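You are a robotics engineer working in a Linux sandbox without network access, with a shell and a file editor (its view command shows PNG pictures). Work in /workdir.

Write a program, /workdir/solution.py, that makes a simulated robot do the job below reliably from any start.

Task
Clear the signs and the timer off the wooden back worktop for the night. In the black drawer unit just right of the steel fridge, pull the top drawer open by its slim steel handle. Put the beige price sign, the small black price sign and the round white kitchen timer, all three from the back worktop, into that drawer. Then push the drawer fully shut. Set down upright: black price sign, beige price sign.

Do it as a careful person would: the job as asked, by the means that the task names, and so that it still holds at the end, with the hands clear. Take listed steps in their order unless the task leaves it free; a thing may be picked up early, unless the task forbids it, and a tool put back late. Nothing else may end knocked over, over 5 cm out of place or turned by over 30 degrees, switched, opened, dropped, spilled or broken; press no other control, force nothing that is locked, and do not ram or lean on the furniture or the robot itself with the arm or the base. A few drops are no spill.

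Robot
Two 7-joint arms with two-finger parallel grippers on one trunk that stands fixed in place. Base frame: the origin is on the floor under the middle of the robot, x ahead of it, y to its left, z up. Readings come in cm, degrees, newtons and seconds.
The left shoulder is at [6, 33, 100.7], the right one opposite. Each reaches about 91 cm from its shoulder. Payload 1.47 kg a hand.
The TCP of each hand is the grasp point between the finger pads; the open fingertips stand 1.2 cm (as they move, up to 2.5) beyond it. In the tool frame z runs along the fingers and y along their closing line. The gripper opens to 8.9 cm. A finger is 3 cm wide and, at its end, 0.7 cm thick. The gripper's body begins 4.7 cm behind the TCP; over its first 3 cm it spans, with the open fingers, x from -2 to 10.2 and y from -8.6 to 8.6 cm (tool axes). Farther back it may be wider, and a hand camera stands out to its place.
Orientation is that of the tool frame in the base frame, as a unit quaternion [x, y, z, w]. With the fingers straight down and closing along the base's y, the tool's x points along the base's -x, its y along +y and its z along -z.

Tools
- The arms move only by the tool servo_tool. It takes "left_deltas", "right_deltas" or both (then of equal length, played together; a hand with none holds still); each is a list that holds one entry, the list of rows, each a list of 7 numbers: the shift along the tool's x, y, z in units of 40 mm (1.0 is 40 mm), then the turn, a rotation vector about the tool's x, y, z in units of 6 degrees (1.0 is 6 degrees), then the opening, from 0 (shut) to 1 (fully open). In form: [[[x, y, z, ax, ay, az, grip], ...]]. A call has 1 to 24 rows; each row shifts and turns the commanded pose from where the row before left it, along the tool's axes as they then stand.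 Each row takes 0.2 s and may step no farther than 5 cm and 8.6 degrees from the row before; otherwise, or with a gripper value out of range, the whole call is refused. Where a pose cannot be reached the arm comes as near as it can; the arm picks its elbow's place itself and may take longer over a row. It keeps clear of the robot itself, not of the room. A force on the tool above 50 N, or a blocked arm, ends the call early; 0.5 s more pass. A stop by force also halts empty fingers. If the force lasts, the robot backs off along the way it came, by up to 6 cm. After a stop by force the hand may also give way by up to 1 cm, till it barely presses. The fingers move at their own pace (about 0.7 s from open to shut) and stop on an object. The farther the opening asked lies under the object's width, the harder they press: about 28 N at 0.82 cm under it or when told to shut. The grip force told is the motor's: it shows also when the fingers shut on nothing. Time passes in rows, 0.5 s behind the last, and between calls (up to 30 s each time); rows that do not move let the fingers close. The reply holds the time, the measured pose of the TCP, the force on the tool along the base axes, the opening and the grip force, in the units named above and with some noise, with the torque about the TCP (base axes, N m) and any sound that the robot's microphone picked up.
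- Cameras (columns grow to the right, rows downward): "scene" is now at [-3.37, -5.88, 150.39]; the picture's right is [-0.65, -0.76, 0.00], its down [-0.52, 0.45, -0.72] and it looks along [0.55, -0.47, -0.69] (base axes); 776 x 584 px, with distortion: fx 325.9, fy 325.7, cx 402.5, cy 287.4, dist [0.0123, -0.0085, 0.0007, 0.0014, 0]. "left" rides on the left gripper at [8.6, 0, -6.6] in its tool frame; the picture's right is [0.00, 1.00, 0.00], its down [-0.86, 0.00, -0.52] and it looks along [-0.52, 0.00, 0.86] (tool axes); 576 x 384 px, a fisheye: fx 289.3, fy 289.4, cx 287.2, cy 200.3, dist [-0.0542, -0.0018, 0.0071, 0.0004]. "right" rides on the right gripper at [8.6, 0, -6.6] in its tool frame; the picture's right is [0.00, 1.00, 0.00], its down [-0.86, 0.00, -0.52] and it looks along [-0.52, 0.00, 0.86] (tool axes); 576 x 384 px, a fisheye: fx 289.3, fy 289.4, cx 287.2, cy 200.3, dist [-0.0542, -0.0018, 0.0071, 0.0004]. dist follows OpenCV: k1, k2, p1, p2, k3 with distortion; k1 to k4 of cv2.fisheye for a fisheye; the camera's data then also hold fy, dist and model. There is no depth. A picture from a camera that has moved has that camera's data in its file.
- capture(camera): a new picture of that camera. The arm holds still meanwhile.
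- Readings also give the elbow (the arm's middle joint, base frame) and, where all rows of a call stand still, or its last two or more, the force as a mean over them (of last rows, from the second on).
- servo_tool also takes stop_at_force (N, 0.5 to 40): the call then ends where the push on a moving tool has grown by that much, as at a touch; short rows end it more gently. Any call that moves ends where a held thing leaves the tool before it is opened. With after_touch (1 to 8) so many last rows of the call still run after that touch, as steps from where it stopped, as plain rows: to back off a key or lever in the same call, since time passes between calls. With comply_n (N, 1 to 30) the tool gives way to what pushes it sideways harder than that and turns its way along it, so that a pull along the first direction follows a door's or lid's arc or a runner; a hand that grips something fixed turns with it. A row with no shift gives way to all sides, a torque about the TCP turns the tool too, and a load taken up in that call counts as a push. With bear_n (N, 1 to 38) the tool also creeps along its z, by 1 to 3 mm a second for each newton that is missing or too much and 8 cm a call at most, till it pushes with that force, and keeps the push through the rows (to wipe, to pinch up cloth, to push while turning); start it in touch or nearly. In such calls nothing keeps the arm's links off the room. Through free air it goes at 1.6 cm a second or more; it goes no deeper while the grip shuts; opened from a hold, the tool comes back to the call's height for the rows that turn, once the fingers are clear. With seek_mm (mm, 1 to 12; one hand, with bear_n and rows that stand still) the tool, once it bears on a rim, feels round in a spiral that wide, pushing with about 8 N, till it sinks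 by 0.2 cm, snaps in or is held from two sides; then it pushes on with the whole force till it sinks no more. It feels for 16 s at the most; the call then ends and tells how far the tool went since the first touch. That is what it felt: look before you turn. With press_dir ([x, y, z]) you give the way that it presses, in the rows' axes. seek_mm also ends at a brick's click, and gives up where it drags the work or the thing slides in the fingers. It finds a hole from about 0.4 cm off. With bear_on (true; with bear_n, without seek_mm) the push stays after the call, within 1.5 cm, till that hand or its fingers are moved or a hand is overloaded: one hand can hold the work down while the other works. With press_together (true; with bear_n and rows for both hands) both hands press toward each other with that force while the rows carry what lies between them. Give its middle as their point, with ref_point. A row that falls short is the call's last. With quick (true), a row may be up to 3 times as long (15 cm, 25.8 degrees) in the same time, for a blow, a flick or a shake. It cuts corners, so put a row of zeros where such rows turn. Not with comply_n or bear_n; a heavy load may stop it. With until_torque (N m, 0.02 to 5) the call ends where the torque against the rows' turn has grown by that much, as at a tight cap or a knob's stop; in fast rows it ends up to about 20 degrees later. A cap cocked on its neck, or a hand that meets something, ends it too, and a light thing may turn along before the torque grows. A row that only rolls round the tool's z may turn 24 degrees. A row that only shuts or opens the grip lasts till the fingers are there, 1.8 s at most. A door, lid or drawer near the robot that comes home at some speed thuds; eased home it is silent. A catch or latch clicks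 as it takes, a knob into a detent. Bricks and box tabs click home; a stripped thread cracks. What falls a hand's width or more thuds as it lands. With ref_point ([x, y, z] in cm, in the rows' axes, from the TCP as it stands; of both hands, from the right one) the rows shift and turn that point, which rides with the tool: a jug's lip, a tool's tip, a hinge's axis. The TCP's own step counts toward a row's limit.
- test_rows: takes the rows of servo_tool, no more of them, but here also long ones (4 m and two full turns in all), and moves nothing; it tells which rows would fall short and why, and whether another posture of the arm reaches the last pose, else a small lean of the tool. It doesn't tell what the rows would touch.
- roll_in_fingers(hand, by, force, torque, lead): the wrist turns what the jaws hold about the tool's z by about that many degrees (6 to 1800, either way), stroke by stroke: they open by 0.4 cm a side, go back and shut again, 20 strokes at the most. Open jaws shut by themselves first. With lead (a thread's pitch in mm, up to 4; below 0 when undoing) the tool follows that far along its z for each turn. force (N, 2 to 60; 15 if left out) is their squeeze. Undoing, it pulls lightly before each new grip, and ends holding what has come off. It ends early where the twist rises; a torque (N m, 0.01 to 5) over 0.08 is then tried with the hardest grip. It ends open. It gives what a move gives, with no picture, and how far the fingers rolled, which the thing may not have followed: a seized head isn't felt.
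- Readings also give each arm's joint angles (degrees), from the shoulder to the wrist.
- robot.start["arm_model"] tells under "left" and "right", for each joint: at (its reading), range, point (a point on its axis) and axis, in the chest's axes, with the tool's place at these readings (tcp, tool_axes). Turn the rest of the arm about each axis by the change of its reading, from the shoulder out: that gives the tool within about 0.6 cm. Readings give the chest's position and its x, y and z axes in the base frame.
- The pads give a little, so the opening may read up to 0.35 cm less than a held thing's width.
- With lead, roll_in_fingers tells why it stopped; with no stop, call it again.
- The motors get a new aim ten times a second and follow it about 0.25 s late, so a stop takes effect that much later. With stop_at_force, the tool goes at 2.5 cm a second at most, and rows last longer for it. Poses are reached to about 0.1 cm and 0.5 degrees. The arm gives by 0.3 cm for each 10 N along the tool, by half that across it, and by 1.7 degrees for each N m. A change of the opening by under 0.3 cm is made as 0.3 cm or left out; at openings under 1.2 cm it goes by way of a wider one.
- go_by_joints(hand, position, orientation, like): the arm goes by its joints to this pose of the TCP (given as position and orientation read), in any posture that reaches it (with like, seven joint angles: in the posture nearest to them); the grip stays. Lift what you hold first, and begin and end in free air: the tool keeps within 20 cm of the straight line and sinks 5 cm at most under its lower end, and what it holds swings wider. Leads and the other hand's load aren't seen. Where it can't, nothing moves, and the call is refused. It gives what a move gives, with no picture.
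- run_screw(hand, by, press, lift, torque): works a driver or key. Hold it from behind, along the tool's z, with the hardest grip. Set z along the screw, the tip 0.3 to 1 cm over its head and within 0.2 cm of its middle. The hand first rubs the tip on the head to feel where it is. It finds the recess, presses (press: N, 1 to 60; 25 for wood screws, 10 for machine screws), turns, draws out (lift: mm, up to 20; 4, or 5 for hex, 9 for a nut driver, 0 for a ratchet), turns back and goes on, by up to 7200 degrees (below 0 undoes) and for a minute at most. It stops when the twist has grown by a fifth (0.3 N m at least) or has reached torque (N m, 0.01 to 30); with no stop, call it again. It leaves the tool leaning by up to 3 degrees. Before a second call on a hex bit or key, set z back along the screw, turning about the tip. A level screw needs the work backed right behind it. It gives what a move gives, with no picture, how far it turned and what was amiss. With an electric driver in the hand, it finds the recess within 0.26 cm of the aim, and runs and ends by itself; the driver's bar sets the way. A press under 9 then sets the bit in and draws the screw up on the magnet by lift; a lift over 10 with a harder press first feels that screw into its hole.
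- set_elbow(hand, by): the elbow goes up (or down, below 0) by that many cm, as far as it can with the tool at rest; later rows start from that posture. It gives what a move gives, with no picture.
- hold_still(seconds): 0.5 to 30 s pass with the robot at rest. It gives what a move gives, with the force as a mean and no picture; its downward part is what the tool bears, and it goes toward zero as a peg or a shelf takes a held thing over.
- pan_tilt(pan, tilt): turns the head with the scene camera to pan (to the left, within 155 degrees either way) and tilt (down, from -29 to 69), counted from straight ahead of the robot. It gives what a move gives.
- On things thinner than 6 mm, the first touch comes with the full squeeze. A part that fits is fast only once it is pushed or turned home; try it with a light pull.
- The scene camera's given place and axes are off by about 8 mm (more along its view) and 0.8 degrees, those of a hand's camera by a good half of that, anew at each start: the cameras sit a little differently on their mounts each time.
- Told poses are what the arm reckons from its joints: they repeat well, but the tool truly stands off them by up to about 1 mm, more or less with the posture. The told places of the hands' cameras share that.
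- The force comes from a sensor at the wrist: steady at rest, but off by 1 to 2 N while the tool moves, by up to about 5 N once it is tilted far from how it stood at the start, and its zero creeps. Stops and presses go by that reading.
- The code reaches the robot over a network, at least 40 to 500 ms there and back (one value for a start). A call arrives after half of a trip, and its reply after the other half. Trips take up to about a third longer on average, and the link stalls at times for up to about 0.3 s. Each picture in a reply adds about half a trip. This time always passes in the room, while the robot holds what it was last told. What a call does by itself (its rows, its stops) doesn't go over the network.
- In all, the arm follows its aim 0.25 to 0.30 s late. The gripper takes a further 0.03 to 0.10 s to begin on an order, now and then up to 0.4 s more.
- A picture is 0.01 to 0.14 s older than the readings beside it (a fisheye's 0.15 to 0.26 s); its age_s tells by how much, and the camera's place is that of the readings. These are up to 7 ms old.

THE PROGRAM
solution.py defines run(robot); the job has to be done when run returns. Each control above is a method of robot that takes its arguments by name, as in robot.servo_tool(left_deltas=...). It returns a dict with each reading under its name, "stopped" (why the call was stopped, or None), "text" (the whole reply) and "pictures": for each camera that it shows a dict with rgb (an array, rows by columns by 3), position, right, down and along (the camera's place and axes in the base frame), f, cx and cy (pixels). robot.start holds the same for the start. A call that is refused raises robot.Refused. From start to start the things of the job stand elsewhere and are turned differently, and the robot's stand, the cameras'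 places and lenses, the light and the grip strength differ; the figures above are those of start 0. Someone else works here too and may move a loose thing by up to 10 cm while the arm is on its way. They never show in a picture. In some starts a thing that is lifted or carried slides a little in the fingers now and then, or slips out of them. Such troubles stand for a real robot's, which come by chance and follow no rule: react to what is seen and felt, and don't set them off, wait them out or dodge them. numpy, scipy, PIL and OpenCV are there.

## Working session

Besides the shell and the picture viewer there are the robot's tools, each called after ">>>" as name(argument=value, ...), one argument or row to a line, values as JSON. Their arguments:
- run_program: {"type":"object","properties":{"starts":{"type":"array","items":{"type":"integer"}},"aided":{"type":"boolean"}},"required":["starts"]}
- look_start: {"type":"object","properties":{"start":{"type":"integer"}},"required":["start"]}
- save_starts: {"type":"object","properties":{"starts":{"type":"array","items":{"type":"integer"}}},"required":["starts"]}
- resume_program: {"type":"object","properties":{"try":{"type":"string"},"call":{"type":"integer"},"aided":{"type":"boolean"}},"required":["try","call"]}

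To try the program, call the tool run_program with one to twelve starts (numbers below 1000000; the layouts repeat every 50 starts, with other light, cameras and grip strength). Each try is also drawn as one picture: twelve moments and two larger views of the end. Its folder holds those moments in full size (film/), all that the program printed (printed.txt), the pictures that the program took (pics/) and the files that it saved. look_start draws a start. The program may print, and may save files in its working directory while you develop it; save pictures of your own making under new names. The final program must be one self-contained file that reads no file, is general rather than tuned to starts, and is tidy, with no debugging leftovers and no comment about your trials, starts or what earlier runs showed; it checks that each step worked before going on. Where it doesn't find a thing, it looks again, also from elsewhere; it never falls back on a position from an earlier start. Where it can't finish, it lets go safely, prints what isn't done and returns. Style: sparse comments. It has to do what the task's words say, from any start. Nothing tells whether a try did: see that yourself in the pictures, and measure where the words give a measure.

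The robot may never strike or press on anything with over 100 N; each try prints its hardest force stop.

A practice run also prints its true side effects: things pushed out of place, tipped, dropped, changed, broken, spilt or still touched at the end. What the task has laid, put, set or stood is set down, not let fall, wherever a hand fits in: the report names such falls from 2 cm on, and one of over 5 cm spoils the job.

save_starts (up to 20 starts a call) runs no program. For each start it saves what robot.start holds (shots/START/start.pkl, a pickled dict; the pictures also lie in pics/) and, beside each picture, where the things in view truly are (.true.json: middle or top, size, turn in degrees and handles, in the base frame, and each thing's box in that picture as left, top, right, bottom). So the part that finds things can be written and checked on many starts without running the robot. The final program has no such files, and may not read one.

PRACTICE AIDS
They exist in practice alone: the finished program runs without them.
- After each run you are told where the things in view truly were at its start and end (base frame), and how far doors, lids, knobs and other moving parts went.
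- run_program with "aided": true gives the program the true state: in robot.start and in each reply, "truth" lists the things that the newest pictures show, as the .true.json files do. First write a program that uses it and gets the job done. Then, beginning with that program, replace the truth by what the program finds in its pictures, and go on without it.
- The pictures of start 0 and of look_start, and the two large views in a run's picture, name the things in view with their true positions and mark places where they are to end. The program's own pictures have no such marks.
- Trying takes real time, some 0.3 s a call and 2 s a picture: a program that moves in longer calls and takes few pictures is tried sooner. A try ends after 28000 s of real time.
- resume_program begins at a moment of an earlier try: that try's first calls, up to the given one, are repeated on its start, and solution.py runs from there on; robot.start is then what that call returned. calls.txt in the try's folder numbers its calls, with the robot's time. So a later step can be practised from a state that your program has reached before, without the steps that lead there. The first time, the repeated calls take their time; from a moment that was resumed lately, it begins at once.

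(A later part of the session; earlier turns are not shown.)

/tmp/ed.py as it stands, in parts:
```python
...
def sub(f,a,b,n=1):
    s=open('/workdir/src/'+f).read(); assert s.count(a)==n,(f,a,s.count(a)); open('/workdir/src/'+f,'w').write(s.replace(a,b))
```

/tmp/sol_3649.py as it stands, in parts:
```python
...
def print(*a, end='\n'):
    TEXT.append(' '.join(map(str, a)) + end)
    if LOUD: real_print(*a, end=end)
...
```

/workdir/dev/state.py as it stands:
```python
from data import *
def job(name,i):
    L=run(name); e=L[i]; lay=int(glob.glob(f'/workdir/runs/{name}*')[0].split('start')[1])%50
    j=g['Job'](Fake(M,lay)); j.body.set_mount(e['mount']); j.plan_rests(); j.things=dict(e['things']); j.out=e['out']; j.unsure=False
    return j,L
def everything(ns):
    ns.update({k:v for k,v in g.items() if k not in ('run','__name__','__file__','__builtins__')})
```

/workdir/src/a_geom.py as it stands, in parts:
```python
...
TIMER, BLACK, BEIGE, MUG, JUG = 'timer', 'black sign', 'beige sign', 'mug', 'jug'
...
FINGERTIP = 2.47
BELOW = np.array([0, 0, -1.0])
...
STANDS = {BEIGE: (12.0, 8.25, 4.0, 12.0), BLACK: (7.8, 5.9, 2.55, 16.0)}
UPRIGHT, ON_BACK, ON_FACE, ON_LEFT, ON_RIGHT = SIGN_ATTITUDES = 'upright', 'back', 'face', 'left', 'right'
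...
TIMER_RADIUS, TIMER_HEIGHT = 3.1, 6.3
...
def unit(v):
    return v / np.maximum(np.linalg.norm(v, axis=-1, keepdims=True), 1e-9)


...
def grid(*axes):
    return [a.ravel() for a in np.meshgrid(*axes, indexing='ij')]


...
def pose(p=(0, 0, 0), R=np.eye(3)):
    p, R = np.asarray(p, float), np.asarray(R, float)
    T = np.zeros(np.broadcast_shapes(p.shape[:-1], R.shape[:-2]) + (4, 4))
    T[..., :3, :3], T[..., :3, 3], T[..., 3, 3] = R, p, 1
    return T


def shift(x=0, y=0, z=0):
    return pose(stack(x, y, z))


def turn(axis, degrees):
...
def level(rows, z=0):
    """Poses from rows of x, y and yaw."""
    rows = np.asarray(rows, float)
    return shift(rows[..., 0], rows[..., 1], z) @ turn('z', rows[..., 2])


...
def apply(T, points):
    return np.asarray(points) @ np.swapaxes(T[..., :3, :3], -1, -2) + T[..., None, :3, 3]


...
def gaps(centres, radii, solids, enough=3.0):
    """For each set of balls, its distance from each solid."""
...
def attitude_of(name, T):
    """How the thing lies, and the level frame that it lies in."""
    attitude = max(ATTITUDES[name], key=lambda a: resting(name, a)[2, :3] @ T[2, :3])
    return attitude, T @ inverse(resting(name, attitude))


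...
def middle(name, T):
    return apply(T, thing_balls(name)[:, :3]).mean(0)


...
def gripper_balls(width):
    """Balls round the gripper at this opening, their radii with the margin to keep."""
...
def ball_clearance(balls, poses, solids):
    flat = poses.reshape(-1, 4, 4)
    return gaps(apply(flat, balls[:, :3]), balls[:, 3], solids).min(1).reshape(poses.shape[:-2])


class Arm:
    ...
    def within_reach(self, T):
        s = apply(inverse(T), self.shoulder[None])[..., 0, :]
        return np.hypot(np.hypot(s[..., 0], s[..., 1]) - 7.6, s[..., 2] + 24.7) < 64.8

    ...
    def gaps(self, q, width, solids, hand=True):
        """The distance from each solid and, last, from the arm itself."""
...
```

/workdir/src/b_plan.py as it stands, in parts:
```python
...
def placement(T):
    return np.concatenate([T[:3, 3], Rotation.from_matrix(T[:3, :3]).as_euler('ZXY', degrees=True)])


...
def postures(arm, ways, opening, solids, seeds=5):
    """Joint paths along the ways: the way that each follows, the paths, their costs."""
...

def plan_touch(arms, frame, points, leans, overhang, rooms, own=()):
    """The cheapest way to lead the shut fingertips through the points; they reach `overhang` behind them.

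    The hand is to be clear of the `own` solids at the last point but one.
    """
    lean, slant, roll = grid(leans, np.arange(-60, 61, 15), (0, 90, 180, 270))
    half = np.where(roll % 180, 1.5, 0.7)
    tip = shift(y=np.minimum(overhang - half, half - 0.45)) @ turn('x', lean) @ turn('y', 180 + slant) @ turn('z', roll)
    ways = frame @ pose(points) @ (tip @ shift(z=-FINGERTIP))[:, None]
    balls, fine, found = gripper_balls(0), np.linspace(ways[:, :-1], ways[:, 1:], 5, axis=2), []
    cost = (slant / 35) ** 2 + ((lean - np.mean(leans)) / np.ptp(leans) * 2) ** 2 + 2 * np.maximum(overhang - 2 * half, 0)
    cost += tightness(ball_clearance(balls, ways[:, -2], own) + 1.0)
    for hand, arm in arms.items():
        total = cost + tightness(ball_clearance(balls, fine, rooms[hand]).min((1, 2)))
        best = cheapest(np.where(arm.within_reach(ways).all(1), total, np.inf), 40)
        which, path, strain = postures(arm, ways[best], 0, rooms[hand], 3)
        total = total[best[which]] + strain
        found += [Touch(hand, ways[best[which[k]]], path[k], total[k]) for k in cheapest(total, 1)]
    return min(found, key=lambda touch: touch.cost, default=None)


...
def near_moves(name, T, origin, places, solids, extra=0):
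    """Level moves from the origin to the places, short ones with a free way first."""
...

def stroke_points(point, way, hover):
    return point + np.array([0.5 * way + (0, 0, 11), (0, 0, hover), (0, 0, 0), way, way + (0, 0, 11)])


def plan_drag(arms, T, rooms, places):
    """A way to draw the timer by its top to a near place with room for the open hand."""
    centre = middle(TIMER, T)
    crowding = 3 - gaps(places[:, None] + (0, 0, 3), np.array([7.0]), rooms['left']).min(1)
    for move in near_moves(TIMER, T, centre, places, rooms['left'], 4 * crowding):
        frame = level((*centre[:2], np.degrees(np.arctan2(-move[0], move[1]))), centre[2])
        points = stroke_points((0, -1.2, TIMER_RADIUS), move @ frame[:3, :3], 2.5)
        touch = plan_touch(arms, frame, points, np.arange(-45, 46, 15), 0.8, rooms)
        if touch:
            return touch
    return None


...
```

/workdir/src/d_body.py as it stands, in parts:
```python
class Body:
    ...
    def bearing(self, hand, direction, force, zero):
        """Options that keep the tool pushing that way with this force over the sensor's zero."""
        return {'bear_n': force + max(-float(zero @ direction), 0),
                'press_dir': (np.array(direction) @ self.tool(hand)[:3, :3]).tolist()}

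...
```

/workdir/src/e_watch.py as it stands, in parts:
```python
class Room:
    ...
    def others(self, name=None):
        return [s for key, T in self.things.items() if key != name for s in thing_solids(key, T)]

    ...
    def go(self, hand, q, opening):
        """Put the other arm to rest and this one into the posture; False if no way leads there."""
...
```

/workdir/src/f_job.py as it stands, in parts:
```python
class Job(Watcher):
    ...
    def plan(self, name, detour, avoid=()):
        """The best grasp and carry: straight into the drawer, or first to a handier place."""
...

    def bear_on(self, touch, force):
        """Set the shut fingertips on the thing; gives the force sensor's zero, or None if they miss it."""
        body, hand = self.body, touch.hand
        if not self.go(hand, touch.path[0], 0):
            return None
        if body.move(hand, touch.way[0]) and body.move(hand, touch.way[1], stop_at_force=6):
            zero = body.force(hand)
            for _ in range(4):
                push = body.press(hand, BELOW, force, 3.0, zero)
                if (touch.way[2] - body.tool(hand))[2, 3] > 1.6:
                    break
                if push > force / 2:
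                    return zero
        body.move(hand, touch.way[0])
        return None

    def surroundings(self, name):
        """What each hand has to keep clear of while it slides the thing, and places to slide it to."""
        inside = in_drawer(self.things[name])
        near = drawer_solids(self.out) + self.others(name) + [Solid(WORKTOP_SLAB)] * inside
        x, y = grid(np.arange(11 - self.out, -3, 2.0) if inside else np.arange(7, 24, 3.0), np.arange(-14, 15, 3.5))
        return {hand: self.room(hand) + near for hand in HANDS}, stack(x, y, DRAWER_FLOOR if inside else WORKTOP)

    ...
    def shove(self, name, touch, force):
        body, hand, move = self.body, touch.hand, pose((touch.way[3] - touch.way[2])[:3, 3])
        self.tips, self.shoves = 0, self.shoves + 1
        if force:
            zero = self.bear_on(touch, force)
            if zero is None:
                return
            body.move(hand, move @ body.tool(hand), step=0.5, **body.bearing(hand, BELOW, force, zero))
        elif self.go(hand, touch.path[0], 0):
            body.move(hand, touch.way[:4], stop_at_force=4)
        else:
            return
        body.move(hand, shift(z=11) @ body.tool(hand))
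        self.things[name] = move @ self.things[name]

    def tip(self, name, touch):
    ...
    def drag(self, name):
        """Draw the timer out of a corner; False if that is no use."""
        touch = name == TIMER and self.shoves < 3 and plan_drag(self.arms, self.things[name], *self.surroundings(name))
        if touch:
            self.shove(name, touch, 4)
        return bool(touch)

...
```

```bash
cd /workdir; bash dev/build.sh a_geom.py b_plan.py c_vision.py d_body.py e_watch.py f_job.py; cmp solution.py old/solution_043.py && echo same; cp -r src old/src_043; ls runs | tail -15; ls runs/045_start41* ; cat runs/045_start41*/notes.txt | cut -c1-200 | head -80; cat dev/offline.py dev/data.py dev/fake.py; cat /tmp/ed.py
```

```text
1725 /workdir/solution.py
same
042_start86
042_start87
042_start89
043_start40
043_start41
043_start42
043_start43
043_start44
043_start45
043_start46
043_start47
043_start48
043_start49
045_start41
045_start45
calls.txt
film
film.png
log.pkl
notes.txt
pics
printed.txt
solution.py
mount [ 0.  0. -0.]
mount [-61.4 -12.9  -0.1]
mount [-61.9 -14.   -0.2]
drawer 3.20 pic 9 t 55.30
 sight mug [3, 4, 5, 6, 7, 8, 9] [ 14.6  18.4  91.  -61.6]  [649]
 sight jug [3, 4, 5, 6, 7, 8, 9] [ 13.5  30.6  91.  -83.2]  [341]
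 sight timer [3, 4, 5, 6, 7, 8, 9] [ 21.  -20.1  91.   -0. ]  [553]
 sight beige sign [3, 4, 5, 6, 7, 8, 9] [11.3 -7.1 91.  73.1]  [525]
 sight black sign [3, 4, 5, 6, 7, 8, 9] [  24.9   19.2   91.  -110.6]  [143]
stroke right 28.92 1.15
drawer 29.00 pic 10 t 91.40
plan timer right 2.45 8.90 pitch 50.00 [0. 0.] 4.49 [-8.5 12.5 76.8 45. ] slid 3.0 cpu 20
 sight beige sign [11] [11.1 -6.8 91.  70.2]  [219, 55, 53, 51, 49]
 sight beige sign [11, 12] [11.2 -7.  91.  73.5]  [312, 94, 53, 50, 41]
plan beige sign left 0.34 4.60 pitch 78.00 [0. 0.] 0.47 [-10.3 -10.   76.8  75. ] slid 3.0 cpu 2
picked beige sign 0.28 t 150.00
  press 0.10 [-11.3  -9.8  82. ] 0.28
  press 7.30 [-11.3  -9.8  81.8] 0.28
carried beige sign [-10.2 -10.1  76.8  75.1] 
 sight beige sign [14] [-10.7 -10.5  76.8  75.1]  [336, 71, 61, 57, 51]
 sight beige sign [14, 15] [-10.8 -10.6  76.8  75.5]  [305, 51, 46, 33, 26]
 sight black sign [16] [  24.6   18.6   91.  -108.5]  [230, 77, 70, 61, 53]
 sight black sign [16, 17] [  24.6   18.6   91.  -108.7]  [241, 89, 86, 46, 37]
NO PLAN black sign 5
ROOM black sign False
 sight timer [18] [ 20.5 -20.2  91.   -0. ]  [253, 81]
 sight timer [18, 19] [ 20.7 -20.3  91.   -0. ]  [356, 60]
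plan timer right 2.45 8.90 pitch 50.00 [0. 0.] 1.71 [-6.7 12.5 76.8 45. ] slid 3.0 cpu 2
picked timer 6.19 t 241.30
  press 5.50 [-7.2 12.  81. ] 6.19
carried timer [-6.6 12.6 76.8 45. ] 
 sight timer [21] [-6.9 12.7 76.8 -0. ]  [200, 56]
 sight timer [21, 22] [-6.9 12.7 76.8 -0. ]  [203, 59]
 sight beige sign [23] [-10.6 -10.2  76.8  75.3]  [321, 107, 94, 93, 29]
 sight beige sign [23, 24] [-10.6 -10.2  76.8  74.8]  [389, 113, 64, 59, 55]
 sight black sign [25] [  24.5   18.8   91.  -109.2]  [192, 95, 61, 58, 54]
 sight black sign [25, 26] [  24.4   18.7   91.  -105.7]  [283, 95, 74, 71, 40]
NO PLAN black sign 5
ROOM black sign False
 sight beige sign [27] [-10.7 -10.6  76.8  75.2]  [340, 79, 79, 76, 65]
 sight beige sign [27, 28] [-10.6 -10.6  76.8  75.5]  [317, 45, 34, 34, 14]
 sight timer [29] [-6.9 12.6 76.8 -0. ]  [164, 55]
 sight timer [29, 30] [-6.9 12.5 76.8 -0. ]  [353, 56]
stroke right 4.99 1.15
drawer 5.10 pic 31 t 382.80
  press 13.79 [-0.2  0.1 80.5] 1.12
stroke left -0.11 1.12
drawer 0.40 pic 32 t 428.60
cpu 74.33
from fake import *
M,g=module('a_geom.py','b_plan.py','c_vision.py','d_body.py','e_watch.py','f_job.py','y_debug.py')
NAMES={'beige price sign':M.BEIGE,'price sign':M.BLACK,'kitchen timer':M.TIMER,'mug':M.MUG,'milk jug':M.JUG}
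OFF={M.BEIGE:(0,-1.85),M.BLACK:(0,-1.15),M.TIMER:(0,0),M.MUG:(-1.9,0),M.JUG:(-1.9,0)}
def true_pose(name,t,mount):
    c=M.apply(mount,[t['centre']])[0]; return M.pose((c[0],c[1],91))@M.turn('z',t['yaw']+M.placement(mount)[3])@M.shift(*OFF[name])
class Pic(g['Picture']):
    def __init__(s,cam): s.mount=np.eye(4); s.camera=cam
    def without(s,*a): return s
faces=[]
class Off(g['Job']):
    def picture(s,camera,data=None): return Pic(s.body.tool(camera)@M.HAND_CAMERA)
    def find_counter(s):
        s.body.set_mount(s.body.robot.mount); s.true={k:true_pose(k,s.body.robot.th[n],s.body.robot.home) for n,k in NAMES.items() if n in s.body.robot.th}; s.true.update(s.extra)
    def measure_drawer(s,p=()):
        if p: s.out=3.
        else: s.look_along((-s.out,0,80.5),0,55,30); s.out*=s.out>1.5
    def sight(s,name,pictures,att,*a):
        T=s.things.get(name,s.true.get(name))
        if a and name in M.STANDS: faces.append(abs(M.unit(pictures[-1].camera[:3,3]-M.middle(name,T))@(T@M.turn('x',-14))[:3,1]))
        if T is None: print('  no truth',name); T=M.shift(50,30,91)
        return [(999,T)]
    def strays(s,*a): return set()
    def undisturbed(s,name,hand): s.body.robot.expect=M.GRIP_WIDTHS[name]; return True
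    def slide(s,goal): s.body.robot.expect=1.17; super().slide(goal)
    def set_down(s,hand,opening,zero): s.body.move(hand,M.shift(z=-(3 if s.body.tool(hand)[2,3]<90 else 2.2))@s.body.tool(hand)); s.body.grip(hand,opening); return True
g['fit_counter']=lambda *a:(np.eye(4),1); g['KEEP']=False
if __name__=='__main__':
  for a in sys.argv[1:]:
    i,dx,dy=(list(map(int,a.split(',')))+[0,0])[:3]
    r=Fake(M,i); r.mount=M.shift(dx,dy)@r.mount; j=Off(r); j.extra={}; t=time.time(); print('start',a); g['TEXT'].clear(); faces.clear()
    try: j.work()
    except M.Failure as e: print('  FAILURE',e)
    for l in g['TEXT']:
        if l[:2].isupper() or l.startswith('plan'): print(' ',l[:170],end='\n'*(len(l)>170))
    print('  done widest %.1f'%j.widest,round(time.time()-t),'s; sim',round(r.t),'calls',r.calls,'short',getattr(r,'short',0),'face',np.sort(faces)[:3].round(2).tolist(),flush=True)
import sys,pickle,glob,time; sys.path[:0]=['/workdir/dev']
import numpy as np,cv2
from fake import module,Fake
M,g=module('a_geom.py','b_plan.py','c_vision.py','d_body.py','e_watch.py','f_job.py')
np.set_printoptions(precision=1,suppress=True,linewidth=200)
def run(name):
    f=glob.glob(f'/workdir/runs/{name}*/log.pkl')[0]; return pickle.load(open(f,'rb'))
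def pic(e):
    d=dict(e['pic']); d['rgb']=cv2.imdecode(d.pop('png'),1); return d
def picture(e,mount=None):
    if 'P' not in e:
        P=e['P']=M.Picture(pic(e),e['mount']); P.camera=e['camera']; P.depth=e['depth'].astype(float)
    if mount is not None: e['P'].mount=mount
    return e['P']
def sheet(ims,cols,path='/tmp/sheet.png'):
    ims=list(ims)
    while len(ims)%cols: ims.append(ims[0]*0)
    cv2.imwrite(path,np.vstack([np.hstack(ims[i:i+cols]) for i in range(0,len(ims),cols)])[:,:,::-1])
def draw(P,T,outline,im=None,col=(0,255,0),zoom=1):
    if im is None: im=cv2.resize(P.rgb,None,fx=zoom,fy=zoom,interpolation=cv2.INTER_CUBIC)
    u,v,d=P.project(T[None],outline.reshape(-1,3)); uv=(np.stack([u[0],v[0]],1)+.5)*zoom-.5
    for a,b in uv.reshape(-1,2,2):
        if np.abs(a-b).max()<200*zoom and np.abs(a).max()<2000*zoom: cv2.line(im,tuple((a*16).astype(int).tolist()),tuple((b*16).astype(int).tolist()),col,1,cv2.LINE_AA,4)
    return im
def crop(P,point,half=80,z=2,T=None,name=None,label=''):
    u,v,_=P.project(np.eye(4)[None],np.array([point],float)); c=np.array([u.mean(),v.mean()]).clip(half,P.size-half).astype(int)*z
    im=cv2.resize(P.rgb,None,fx=z,fy=z,interpolation=cv2.INTER_CUBIC)
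    if T is not None:
        O=M.OUTLINES[name].edges; O=O.reshape(5,12,2,3)[:,:8].reshape(-1,2,3) if name in M.STANDS else O
        draw(P,T,O[::2],im,(0,255,0),z)
    im=im[c[1]-half*z:c[1]+half*z,c[0]-half*z:c[0]+half*z].copy(); cv2.putText(im,str(label),(3,14),0,.5,(255,255,0),1); return im
if __name__=='__main__':
    L=run(sys.argv[1]); pt=eval(sys.argv[2]); ns=eval(sys.argv[3]); half=int(sys.argv[4]) if len(sys.argv)>4 else 80
    sheet([crop(picture(L[i],L[-1]['mount']),pt,half,160//half or 1,label=i) for i in ns],4)
"""Kinematic stand-in for the robot, for planner checks."""
import sys,time,pickle,copy; sys.path[:0]=['/workdir/dev']
import numpy as np
from truth import load,frame
def module(*files):
    g={'__name__':'sol'}; src=''.join(open('/workdir/src/'+f).read() for f in files); open('/tmp/sol_%d.py'%__import__('os').getpid(),'w').write(src)
    exec(compile(src,'/tmp/sol_%d.py'%__import__('os').getpid(),'exec'),g); return type('M',(),{k:staticmethod(v) if callable(v) else v for k,v in g.items() if not k.startswith('__')}),g
class Refused(Exception): pass
class Fake:
    Refused=Refused
    def __init__(s,M,i):
        s.M=M; st,th=load(i); s.start=dict(st); s.arms={h:M.Arm(st,h) for h in M.HANDS}
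        s.q={h:np.array(st[h+'_joint angles'],float) for h in M.HANDS}; s.w={h:8.9 for h in M.HANDS}; s.t=0; s.calls=0; s.obj=None
        o,yaw=frame(th); s.mount=M.inverse(M.pose((*o,0))@M.turn('z',yaw)); s.home=s.mount; s.th=th; s.rng=np.random.default_rng(i); s.expect=0
    def reading(s,stopped=None):
        r={'stopped':stopped,'text':'','time_s':round(s.t,1)}; s.calls+=1
        for h,a in s.arms.items():
            T=a.tool(s.q[h])[0]; r[h+'_position']=T[:3,3].tolist(); r[h+'_orientation']=s.M.Rotation.from_matrix(T[:3,:3]).as_quat().tolist()
            r[h+'_joint angles']=s.q[h].tolist(); r[h+'_grip_width']=max(s.w[h],s.expect) if s.w[h]<0.1 else s.w[h]; r[h+'_wrist_force']=[0,0,0]
        return r
    def go_by_joints(s,hand,position,orientation,like):
        q=np.array(like)+s.rng.normal(size=7)*0.7; T=s.arms[hand].tool(np.array(like))
        q,ok=s.arms[hand].solve(T,q[None]); s.q[hand]=q[0]; s.t+=2; return s.reading()
    def pan_tilt(s,pan,tilt): return s.reading()
    def servo_tool(s,left_deltas=None,right_deltas=None,**o):
        h='left' if left_deltas else 'right'; rows=np.array((left_deltas or right_deltas)[0]); a=s.arms[h]; T=a.tool(s.q[h])[0]
        assert len(rows)<=24 and (np.linalg.norm(rows[:,:3],axis=1)<=1.25).all() and (np.linalg.norm(rows[:,3:6],axis=1)<=8.6/6).all() and (rows[:,6]>=0).all() and (rows[:,6]<=1).all()
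        for r in rows:
            T=T@s.M.pose(r[:3]*4,s.M.Rotation.from_rotvec(r[3:6]*6,degrees=True).as_matrix())
            q,ok=a.solve(T[None],s.q[h][None]); s.q[h]=q[0]; s.w[h]=r[6]*8.9; s.t+=.2
            if not ok[0]: s.short=getattr(s,'short',0)+1
        s.t+=.6; return s.reading()
import re
def sub(f,a,b,n=1):
    s=open('/workdir/src/'+f).read(); assert s.count(a)==n,(f,a,s.count(a)); open('/workdir/src/'+f,'w').write(s.replace(a,b))
```

>>> look_start(
  start=41,
)

```text
time_s: 0.0
left_position: [31.44, 23.32, 123.64]
left_orientation: [0.001, 1.0, -0.001, 0.001]
left_wrist_force: [0.0, 0.0, 0.0]
left_torque: [0.0, 0.0, 0.0]
left_grip_width: 8.89
left_gripper_force: 0.0
left_joint angles: [66.8, -34.3, -23.8, 97.5, -14.4, 113.8, -139.2]
left_elbow: [2.99, 45.4, 127.58]
right_position: [31.04, -8.0, 123.97]
right_orientation: [0.001, 1.0, 0.0, 0.0]
right_wrist_force: [0.0, 0.0, 0.0]
right_torque: [0.0, 0.0, 0.0]
right_grip_width: 8.89
right_gripper_force: 0.1
right_joint angles: [41.8, -14.4, 2.4, 85.8, 0.6, 108.6, -135.6]
right_elbow: [4.2, -34.3, 130.4]
chest position: [-0.0, 0.0, 100.71]
chest axes: [[1.0, -0.0002, 0.0], [0.0002, 1.0, 0.0], [0.0, 0.0, 1.0]]
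head pan, tilt: [10.3, 52.2]
pictures: runs/046_start41/pics/000_scene.png, runs/046_start41/pics/000_right.png, runs/046_start41/pics/000_left.png
```

View /workdir/runs/046_start41/pics/000_scene.png

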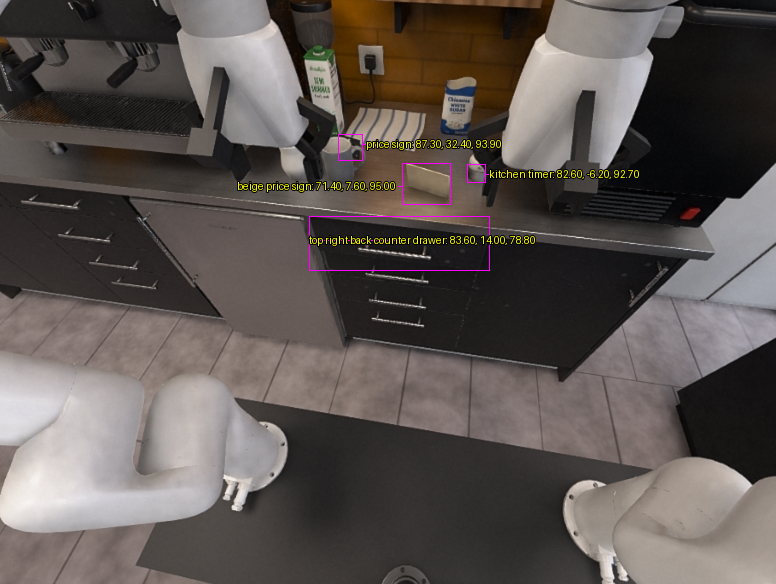

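```bash
cd /workdir/dev; python3 data.py 045_start41 "(24.6,18.6,94)" "[16,17,25,26]" 160; ls /workdir/runs/045_start41/pics | head -40 | tr '\n' ' '
```

```text
000_left.json 000_left.png 000_right.json 000_right.png 000_scene.json 000_scene.png 004_right.json 004_right.png 009_left.json 009_left.png 012_left.json 012_left.png 018_right.json 018_right.png 024_left.json 024_left.png 029_right.json 029_right.png 034_left.json 034_left.png 053_right.json 053_right.png 063_right.json 063_right.png 069_left.json 069_left.png 075_left.json 075_left.png 092_left.json 092_left.png 094_left.json 094_left.png 099_left.json 099_left.png 104_right.json 104_right.png 106_right.json 106_right.png 112_left.json 112_left.png 
```

View /tmp/sheet.png

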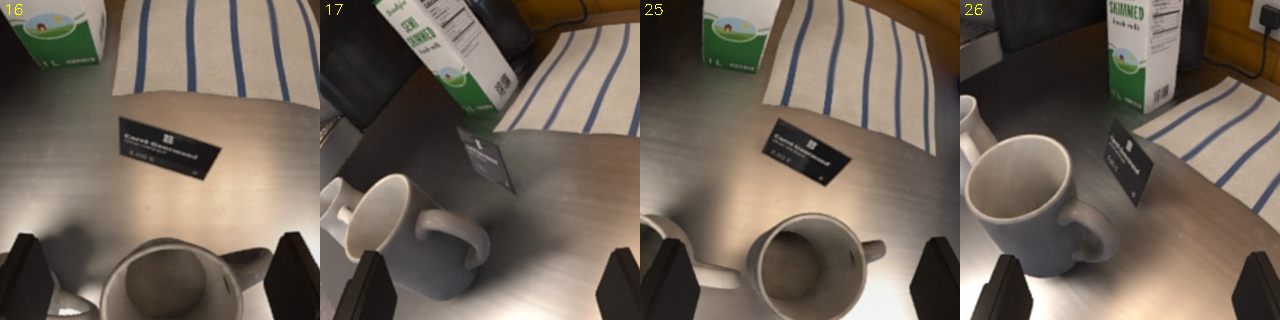

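```bash
cat > /tmp/t41b.py <<'E'
import sys; sys.path[:0]=['/workdir/dev']
from state import *
everything(globals())
j,L=job('045_start41',18)
name=BLACK; T=j.things[name]
rooms,places=j.surroundings(name)
width,length,depth,lean=STANDS[name]
centre=middle(name,T); top=apply(T@turn('x',-lean),[(0,0,length)])[0]
for t in (6,9,12,15):
  move=t*T[:3,0]
  frame=level((*top[:2],np.degrees(np.arctan2(-move[0],move[1]))),top[2])
  for back in (1.2,2.0,2.8):
    for rise in (11,7,4):
      way=move@frame[:3,:3]
      points=np.array((0,-back,0))+np.array([0.5*way+(0,0,rise),(0,0,2),(0,0,0),way,way+(0,0,rise)])
      t0=time.time(); touch=plan_touch(j.arms,frame,points,np.arange(-45,46,15),0.8,rooms)
      if touch:
        z=touch.way[2][:3,2]
        print(t,back,rise,touch.hand,round(touch.cost,1),'pitch',np.degrees(np.arcsin(-z[2])).round(),'head',np.degrees(np.arctan2(z[1],z[0])).round(),'y',touch.way[2][:3,1], ball_clearance(gripper_balls(0),np.linspace(touch.way[2],touch.way[3],6),j.others(name)))
      else: print(t,back,rise,None)
for t in (6,9,12,15):
  j.things[name]=pose(t*T[:3,0])@T; t0=time.time(); p=j.plan(name,5)
  print(t,p and (p[0].cost,p[1].cost,placement(p[1].end),placement(p[0].seat)),time.time()-t0)
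E
cd /tmp; python3 t41b.py
```

```text
6 1.2 11 None
6 1.2 7 None
6 1.2 4 None
6 2.0 11 None
6 2.0 7 None
6 2.0 4 None
6 2.8 11 None
6 2.8 7 None
6 2.8 4 None
9 1.2 11 None
9 1.2 7 None
9 1.2 4 None
9 2.0 11 None
9 2.0 7 None
9 2.0 4 None
9 2.8 11 None
9 2.8 7 None
9 2.8 4 None
12 1.2 11 None
12 1.2 7 None
12 1.2 4 None
12 2.0 11 None
12 2.0 7 None
12 2.0 4 None
12 2.8 11 None
12 2.8 7 None
12 2.8 4 None
15 1.2 11 None
15 1.2 7 None
15 1.2 4 None
15 2.0 11 None
15 2.0 7 None
15 2.0 4 None
15 2.8 11 None
15 2.8 7 None
15 2.8 4 None
6 (np.float64(21.830629111322544), np.float64(8.850211058673485), array([ -14. ,   15. ,   76.8, -105. ,    0. ,    0. ]), array([  25.1,   11.6,   92.5, -153.7,  -36. ,    0. ])) 1.9553678035736084
9 (np.float64(12.09549901364909), np.float64(6.033045576387492), array([ -10.3,   12.5,   76.8, -120. ,    0. ,    0. ]), array([  22.5,   10. ,   91. , -123.7,   36. ,    0. ])) 11.705425024032593
12 (np.float64(8.889670715318976), np.float64(1.9757866678273852), array([ -12.2,   12.5,   76.8, -120. ,    0. ,    0. ]), array([  21.6,    7.1,   91. , -123.7,   36. ,    0. ])) 12.12541675567627
15 (np.float64(7.7589327049336125), np.float64(1.3713055433026438), array([ -12.2,   12.5,   76.8, -120. ,    0. ,    0. ]), array([  19.9,    4.6,   91. , -123.7,   36. ,    0. ])) 3.5833346843719482
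```

```bash
cat > /tmp/t41c.py <<'E'
import sys; sys.path[:0]=['/workdir/dev']
from state import *
everything(globals())
j,L=job('045_start41',18)
name=BLACK; T=j.things[name]
rooms,places=j.surroundings(name)
width,length,depth,lean=STANDS[name]
centre=middle(name,T); top=apply(T@turn('x',-lean),[(0,0,length)])[0]
arm=j.arms['left']; print(arm.shoulder); balls=gripper_balls(0)
for t in (6,12):
  move=t*T[:3,0]
  frame=level((*top[:2],np.degrees(np.arctan2(-move[0],move[1]))),top[2])
  way=move@frame[:3,:3]
  for back in (0,1.5,2.8):
    ln,sl,roll=grid(np.arange(-45,46,5),np.arange(-60,61,5),(0,90,180,270))
    tip=turn('x',ln)@turn('y',180+sl)@turn('z',roll)@shift(z=-FINGERTIP)
    points=np.array((0,-back,0))+np.linspace(0,1,7)[:,None]*way
    ways=frame@pose(points)@tip[:,None]
    gap=ball_clearance(balls,ways,rooms['left']); reach=arm.within_reach(ways).all(1)
    i=np.nonzero(reach&(gap.min(1)>-1.5))[0]
    w,path,c=postures(arm,ways[i],0,rooms['left'],3)
    i=np.unique(i[w[np.isfinite(c)]]); i=i[np.argsort(-gap.min(1)[i])]
    print(t,back,len(i))
    for k in i[:6]:
      z=ways[k,0,:3,2]
      print('   ',ln[k],sl[k],roll[k],gap[k],'pitch',np.degrees(np.arcsin(-z[2])).round(),'head',np.degrees(np.arctan2(z[1],z[0])).round())
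E
cd /tmp; python3 t41c.py
```

```text
[-55.8  19.  100.7]
6 0 32
    0 30 0 [0.6 0.6 0.7 0.6 0.6 0.6 0.5] pitch 60.0 head -19.0
    -5 30 0 [0.3 0.4 0.5 0.3 0.3 0.3 0.4] pitch 60.0 head -10.0
    -15 25 0 [ 0.6  0.2 -0.  -0.1 -0.   0.2  0.6] pitch 61.0 head 10.0
    -10 30 0 [ 0.1  0.2 -0.  -0.1 -0.1 -0.1  0.2] pitch 59.0 head -2.0
    0 35 0 [-0.1 -0.1 -0.1 -0.1 -0.1 -0.  -0.1] pitch 55.0 head -19.0
    5 35 0 [ 0.1  0.1  0.  -0.1 -0.2 -0.2 -0.3] pitch 55.0 head -26.0
6 1.5 28
    -5 30 0 [0.4 0.3 0.4 0.5 0.4 0.3 0.3] pitch 60.0 head -10.0
    -10 30 0 [ 0.   0.   0.1  0.1 -0.1 -0.1 -0.1] pitch 59.0 head -2.0
    0 35 0 [-0.  -0.1 -0.1 -0.1 -0.1 -0.1 -0.1] pitch 55.0 head -19.0
    5 35 0 [ 0.3  0.2  0.1  0.1 -0.1 -0.1 -0.1] pitch 55.0 head -26.0
    10 35 0 [ 0.6  0.3  0.2  0.2 -0.  -0.2 -0.2] pitch 54.0 head -33.0
    -5 35 0 [-0.4 -0.4 -0.4 -0.2 -0.2 -0.2 -0.2] pitch 55.0 head -12.0
6 2.8 25
    -5 30 0 [0.6 0.4 0.3 0.3 0.4 0.4 0.3] pitch 60.0 head -10.0
    -10 30 0 [ 0.2  0.   0.   0.1  0.2 -0.  -0.1] pitch 59.0 head -2.0
    5 35 0 [ 0.7  0.4  0.2  0.1  0.1 -0.  -0.1] pitch 55.0 head -26.0
    0 35 0 [ 0.3  0.  -0.1 -0.1 -0.1 -0.1 -0.1] pitch 55.0 head -19.0
    -5 35 0 [-0.1 -0.3 -0.4 -0.4 -0.3 -0.1 -0.2] pitch 55.0 head -12.0
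    -15 30 0 [-0.2 -0.3 -0.3 -0.1 -0.4 -0.5 -0.5] pitch 57.0 head 5.0
12 0 33
    0 30 0 [0.6 0.7 0.6 0.5 0.6 0.6 0.6] pitch 60.0 head -19.0
    -5 30 0 [0.3 0.5 0.3 0.4 0.6 0.6 0.9] pitch 60.0 head -10.0
    -15 25 0 [ 0.6 -0.  -0.   0.6  0.9  1.3  2. ] pitch 61.0 head 10.0
    -10 30 0 [ 0.1 -0.  -0.1  0.2  0.5  0.7  1.1] pitch 59.0 head -2.0
    0 35 0 [-0.1 -0.1 -0.1 -0.1 -0.1  0.1  0.1] pitch 55.0 head -19.0
    5 35 0 [ 0.1  0.  -0.2 -0.3 -0.4 -0.2 -0.2] pitch 55.0 head -26.0
12 1.5 21
    -5 30 0 [0.4 0.4 0.4 0.3 0.5 0.6 0.6] pitch 60.0 head -10.0
    -10 30 0 [ 0.   0.1 -0.1 -0.1  0.4  0.5  0.8] pitch 59.0 head -2.0
    0 35 0 [-0.  -0.1 -0.1 -0.1 -0.1  0.   0. ] pitch 55.0 head -19.0
    -5 35 0 [-0.4 -0.4 -0.2 -0.2 -0.   0.1  0.1] pitch 55.0 head -12.0
    5 35 0 [ 0.3  0.1 -0.1 -0.1 -0.4 -0.3 -0.2] pitch 55.0 head -26.0
    -15 30 0 [-0.3 -0.2 -0.5 -0.5  0.3  0.6  0.9] pitch 57.0 head 5.0
12 2.8 21
    -5 30 0 [0.6 0.3 0.4 0.3 0.3 0.6 0.6] pitch 60.0 head -10.0
    -10 30 0 [ 0.2  0.   0.2 -0.1 -0.   0.5  0.7] pitch 59.0 head -2.0
    0 35 0 [ 0.3 -0.1 -0.1 -0.1 -0.1 -0.1  0.1] pitch 55.0 head -19.0
    -5 35 0 [-0.1 -0.4 -0.3 -0.2 -0.2  0.1  0.1] pitch 55.0 head -12.0
    5 35 0 [ 0.7  0.2  0.1 -0.1 -0.2 -0.4 -0.2] pitch 55.0 head -26.0
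    -15 30 0 [-0.2 -0.3 -0.4 -0.5 -0.3  0.3  0.8] pitch 57.0 head 5.0
```

```bash
cd /tmp; cat > /tmp/e1.py <<'E'
from ed import sub
sub('b_plan.py','''def plan_touch(arms, frame, points, leans, overhang, rooms, own=()):''','''def plan_touch(arms, frame, points, leans, overhang, rooms, own=(), step=15):''')
sub('b_plan.py','''np.arange(-60, 61, 15), (0, 90, 180, 270))
    half''','''np.arange(-60, 61, step), (0, 90, 180, 270))
    half''')
sub('b_plan.py','''def stroke_points(point, way, hover):
    return point + np.array([0.5 * way + (0, 0, 11), (0, 0, hover), (0, 0, 0), way, way + (0, 0, 11)])


def plan_drag(arms, T, rooms, places):
    """A way to draw the timer by its top to a near place with room for the open hand."""
    centre = middle(TIMER, T)
    crowding = 3 - gaps(places[:, None] + (0, 0, 3), np.array([7.0]), rooms['left']).min(1)
    for move in near_moves(TIMER, T, centre, places, rooms['left'], 4 * crowding):
        frame = level((*centre[:2], np.degrees(np.arctan2(-move[0], move[1]))), centre[2])
        points = stroke_points((0, -1.2, TIMER_RADIUS), move @ frame[:3, :3], 2.5)
        touch = plan_touch(arms, frame, points, np.arange(-45, 46, 15), 0.8, rooms)
        if touch:
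            return touch
    return None
''','''def stroke_points(point, way, hover, lift=(0, 0, 11)):
    return point + np.array([0.5 * way + lift, (0, 0, hover), (0, 0, 0), way, way + lift])


def plan_drag(arms, name, T, rooms, places):
    """A way to draw a standing thing by its top to a near place with room for the open hand.

    A sign only stays on its foot when it is drawn along its top edge.
    """
    cost = 4 * (3 - gaps(places[:, None] + (0, 0, 3), np.array([7.0]), rooms['left']).min(1))
    top, back = middle(name, T) + (0, 0, TIMER_RADIUS), 1.2
    if name in STANDS:
        width, length, _, lean = STANDS[name]
        top, back = apply(T @ turn('x', -lean), [(0, 0, length)])[0], 0.25 * width
        cost[np.abs(unit((places - top) * (1, 1, 0)) @ T[:3, 1]) > 0.12] = np.inf
    moves = near_moves(name, T, top, places, rooms['left'], cost)
    for hover, lift, step in ((2.5, (0, 0, 11), 15), (1.2, (-4, 0, 7), 5)):
        for move in moves:
            frame = level((*top[:2], np.degrees(np.arctan2(-move[0], move[1]))), top[2])
            points = stroke_points((0, -back, 0), move @ frame[:3, :3], hover, lift @ frame[:3, :3])
            touch = plan_touch(arms, frame, points, np.arange(-45, 46, step), 0.8, rooms, step=step)
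            if touch:
                return touch
    return None
''')
E
python3 e1.py
cat > /tmp/t41d.py <<'E'
import sys; sys.path[:0]=['/workdir/dev']
from state import *
everything(globals())
for i in (18,25,26,27):
  j,L=job('045_start41',i)
  name=BLACK; T=j.things[name]; print(placement(T))
  t0=time.time(); touch=plan_drag(j.arms,name,T,*j.surroundings(name)); print(time.time()-t0)
  if touch:
    z=touch.way[2][:3,2]
    print(touch.hand,round(touch.cost,1),'pitch',np.degrees(np.arcsin(-z[2])).round(),'head',np.degrees(np.arctan2(z[1],z[0])).round(),'y',touch.way[2][:3,1], ball_clearance(gripper_balls(0),np.linspace(touch.way[2],touch.way[3],6),j.others(name)), touch.way[:,:3,3], touch.path)
E
python3 t41d.py
```

```text
[  24.6   18.6   91.  -108.7    0.     0. ]
4.441925764083862
left 3.5 pitch 60.0 head -7.0 y [-0.3 -1.  -0.1] [0.4 0.6 0.3 0.6 0.8 1.3] [[ 19.4  12.7 105.8]
 [ 25.4  20.  100. ]
 [ 25.4  20.   98.8]
 [ 21.3   5.4  98.8]
 [ 17.3   5.4 105.8]] [[  5.   35.6  -1.1  64.2   2.8  49.8 -14.1]
 [ -2.   58.4  -0.   34.6   5.5  57.  -20.9]
 [ -2.   57.1   0.   39.    5.7  54.  -21.2]
 [ 12.3  44.2  -3.7  61.6   1.4  43.9  -7.5]
 [ 13.6  32.6  -4.2  69.1   0.7  48.   -6.7]]
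[  24.6   18.6   91.  -108.7    0.     0. ]
4.400593280792236
left 3.5 pitch 60.0 head -7.0 y [-0.3 -1.  -0.1] [0.4 0.6 0.3 0.6 0.8 1.3] [[ 19.4  12.7 105.8]
 [ 25.4  20.  100. ]
 [ 25.4  20.   98.8]
 [ 21.3   5.4  98.8]
 [ 17.3   5.4 105.8]] [[  5.   35.6  -1.1  64.2   2.8  49.8 -14.1]
 [ -2.   58.4  -0.   34.6   5.5  57.  -20.9]
 [ -2.   57.1   0.   39.    5.7  54.  -21.2]
 [ 12.3  44.2  -3.7  61.6   1.4  43.9  -7.5]
 [ 13.6  32.6  -4.2  69.1   0.7  48.   -6.7]]
[  24.5   18.8   91.  -109.2    0.     0. ]
3.0229034423828125
left 5.0 pitch 60.0 head -11.0 y [-0.3 -0.9 -0.1] [0.3 0.2 0.3 0.1 0.6 0.4] [[ 19.4  14.6 105.8]
 [ 25.5  20.2 100. ]
 [ 25.5  20.2  98.8]
 [ 21.4   9.   98.8]
 [ 17.4   9.  105.8]] [[ 11.2  36.6 -14.8  63.5  17.4  51.6 -26.8]
 [  0.5  61.5 -12.2  29.3  20.2  60.7 -29. ]
 [  1.4  59.2 -12.3  35.4  20.7  57.1 -30.1]
 [ 16.3  44.  -15.8  63.1  18.2  44.5 -23.1]
 [ 19.3  32.6 -17.9  70.5  15.8  48.5 -21.8]]
[  24.4   18.7   91.  -105.7    0.     0. ]
2.754591226577759
left 4.8 pitch 60.0 head -11.0 y [-0.3 -0.9 -0.1] [0.3 0.2 0.3 0.1 0.6 0.4] [[ 19.4  14.6 105.8]
 [ 25.4  20.3 100. ]
 [ 25.4  20.3  98.8]
 [ 21.4   9.   98.8]
 [ 17.4   9.  105.8]] [[ 11.4  36.4 -14.9  63.7  17.3  51.5 -26.4]
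 [  0.9  60.4 -12.4  31.4  20.3  59.8 -28.9]
 [  1.6  58.6 -12.5  36.7  20.7  56.5 -29.9]
 [ 16.4  44.  -15.9  63.2  18.1  44.4 -22.6]
 [ 19.5  32.5 -18.   70.5  15.6  48.5 -21.3]]
```

```bash
cd /tmp; cat > /tmp/e2.py <<'E'
from ed import sub
sub('f_job.py','''    def bear_on(self, touch, force):
''','''    def astray(self, name, touch):
        """Whether the fingertips have sunk past the thing, or the hand onto another one."""
        tool = self.body.tool(touch.hand)
        return (touch.way[2] - tool)[2, 3] > 1.6 or ball_clearance(gripper_balls(0), tool, self.others(name)) < -0.5

    def bear_on(self, name, touch, force):
''')
sub('f_job.py','''                if (touch.way[2] - body.tool(hand))[2, 3] > 1.6:
                    break''','''                if self.astray(name, touch):
                    break''')
sub('f_job.py','''        body, hand, move = self.body, touch.hand, pose((touch.way[3] - touch.way[2])[:3, 3])
        self.tips, self.shoves = 0, self.shoves + 1
        if force:
            zero = self.bear_on(touch, force)
            if zero is None:
                return
            body.move(hand, move @ body.tool(hand), step=0.5, **body.bearing(hand, BELOW, force, zero))
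        elif self.go(hand, touch.path[0], 0):
            body.move(hand, touch.way[:4], stop_at_force=4)
        else:
            return
        body.move(hand, shift(z=11) @ body.tool(hand))
        self.things[name] = move @ self.things[name]
''','''        body, hand = self.body, touch.hand
        move, lift = np.diff(touch.way[2:, :3, 3], axis=0)
        self.tips, self.shoves = 0, self.shoves + 1
        if force:
            zero, count = self.bear_on(name, touch, force), int(np.linalg.norm(move) / 2.5) + 1
            if zero is None:
                return
            for _ in range(count):
                ahead = pose(move / count) @ body.tool(hand)
                if not body.move(hand, ahead, step=0.5, **body.bearing(hand, BELOW, force, zero)) or self.astray(name, touch):
                    break
        elif self.go(hand, touch.path[0], 0):
            body.move(hand, touch.way[:4], stop_at_force=4)
        else:
            return
        self.things[name] = shift(*(body.tool(hand) - touch.way[2])[:2, 3]) @ self.things[name]
        body.move(hand, pose(np.array([(0, 0, 2), lift])) @ body.tool(hand))
''')
sub('f_job.py','''zero = self.bear_on(touch, force)
        if zero is None:
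            return False''','''zero = self.bear_on(name, touch, force)
        if zero is None:
            return False''')
sub('f_job.py','''        """Draw the timer out of a corner; False if that is no use."""
        touch = name == TIMER and self.shoves < 3 and plan_drag(self.arms, self.things[name], *self.surroundings(name))
''','''        """Draw the timer or a standing sign out of a corner; False if that is no use."""
        T = self.things[name]
        firm = name == TIMER or attitude_of(name, T)[0] == UPRIGHT
        touch = firm and self.shoves < 3 and plan_drag(self.arms, name, T, *self.surroundings(name))
''')
E
python3 e2.py; cd /workdir; cat >> /tmp/dbg_add.py <<'E'
E
grep -n "shove\|bear_on" src/x_*.py src/y_debug.py dev/*.py | head; cat src/x_resume.py; cat dev/notes.sh; cat src/x_drop.py
```

```text
src/y_debug.py:88:@after(Job, 'shove')

RES = ('033_start121', 23, TIMER, (-5.1, -10.1, 18), 1.6)
def _run(robot):
    L = pickle.load(open('/workdir/runs/%s/log.pkl' % RES[0], 'rb')); e = L[RES[1]]; name = RES[2]
    first = pickle.load(open('/workdir/shots/%d/start.pkl' % (int(RES[0].split('start')[1]) % 50), 'rb'))
    class R2(Proxy): pass
    r = R2(robot); r.start = dict(robot.start, **{k: first[k] for k in ('arm_model', 'chest position', 'chest axes') if k not in robot.start})
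    job = Job(r); body = job.body; body.set_mount(e['mount']); job.plan_rests(); job.things = dict(e['things']); job.out = e['out']; job.unsure = False
    for h in HANDS: body.opening[h] = 0 if body.width(h) < 0.5 else body.width(h)
    job.things[name] = level(RES[3], DRAWER_FLOOR)
    job.stowed = {BEIGE, BLACK} - {name}; job.settled = set(job.stowed)
    job.put_away(name)
    job.slide(0)
for d in runs/$1_*; do echo "== $d"; grep -v "^ sight\|^  press\|^mount\|^picked\|^carried\|^stroke\|^drawer\|^cpu${2:+\\|^plan}" $d/notes.txt | cut -c1-140 | sed 's/ \+/ /g'; done

_put = Job.put_away
def put_away(self, name):
    steps = _put(self, name)
    done = self.__dict__.setdefault('dropped', set())
    if name in done: return steps
    done.add(name); body = self.body
    rng = np.random.default_rng(int(abs(body.mount[0, 3]) * 1000) + len(done) + 177)
    keep = globals()['drawer_spots']
    aim = np.array([rng.uniform(12 - self.out, -2), rng.uniform(-13, 13), rng.uniform(-180, 180)])
    def spots(*a):
        s, c = keep(*a); return s, 0.25 * np.linalg.norm(s[:, :2] - aim[:2], axis=1) + np.abs((s[:, 3] - aim[2] + 180) % 360 - 180) / 60
    globals()['drawer_spots'] = spots
    plan = self.plan(name, np.inf); globals()['drawer_spots'] = keep
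    if not plan or not self.pick(name, plan[0]): log('NO DROP', name); return 1 + _put(self, name)
    grasp, way = plan[0], plan[1].way; hand = grasp.hand; arm = self.arms[hand]
    body.move(hand, way[1:5], step=1.5); body.move(hand, way[5:21], step=1.8)
    U = body.tool(hand) @ inverse(grasp.hold); now = body.tool(hand)
    solids = self.room(hand) + drawer_solids(self.out) + supports(self.out) + self.others(name)
    if name == BEIGE: tries = [(shift(x, 0, -z), turn('x', r)) for x in (5, 2.5, 0) for z in (0,) for r in rng.permutation([-30, 25, 40])]
    else: tries = [(shift(0, 0, -z), turn('y', r * s)) for r in (70, 55) for z in (12, 9, 6) for s in (1, -1)]
    for move, spin in tries:
        F = pose(now[:3, 3], (U if name in STANDS else now)[:3, :3]); T = move @ F @ spin @ inverse(F) @ now
        mid = F @ spin @ inverse(F) @ now
        n = np.linspace(0, 1, 7)[1:]; w = np.array([now] + [now @ pose(R=Rotation.from_rotvec(k * rotation_vector(inverse(now) @ mid), degrees=True).as_matrix()) for k in n] + [T])
        path, ok = arm.follow(w[None], body.joints(hand)[None])
        if ok[0] and arm.clearance(path[0], 7 if name == TIMER else 4, solids).min() > 0.2 and ball_clearance(thing_balls(name), w @ inverse(grasp.hold), solids).min() > 0.3:
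            body.move(hand, [mid, T], step=1); break
    log('DROP', name, placement(body.tool(hand) @ inverse(grasp.hold)), 't', body.reading['time_s'])
    body.grip(hand, RELEASES[name] + 0.3)
    x, y, _, yaw = placement(U)[:4]; self.things[name] = level((x, y, yaw), WORKTOP if x > 0 else DRAWER_FLOOR)
    body.move(hand, shift(z=9) @ body.tool(hand), step=1.5)
    _put(self, name); log('RECOVERED', name, 't', body.reading['time_s']); return 1
Job.put_away = put_away
```

```bash
cd /workdir; bash dev/build.sh a_geom.py b_plan.py c_vision.py d_body.py e_watch.py f_job.py y_debug.py
```

```text
1845 /workdir/solution.py
```

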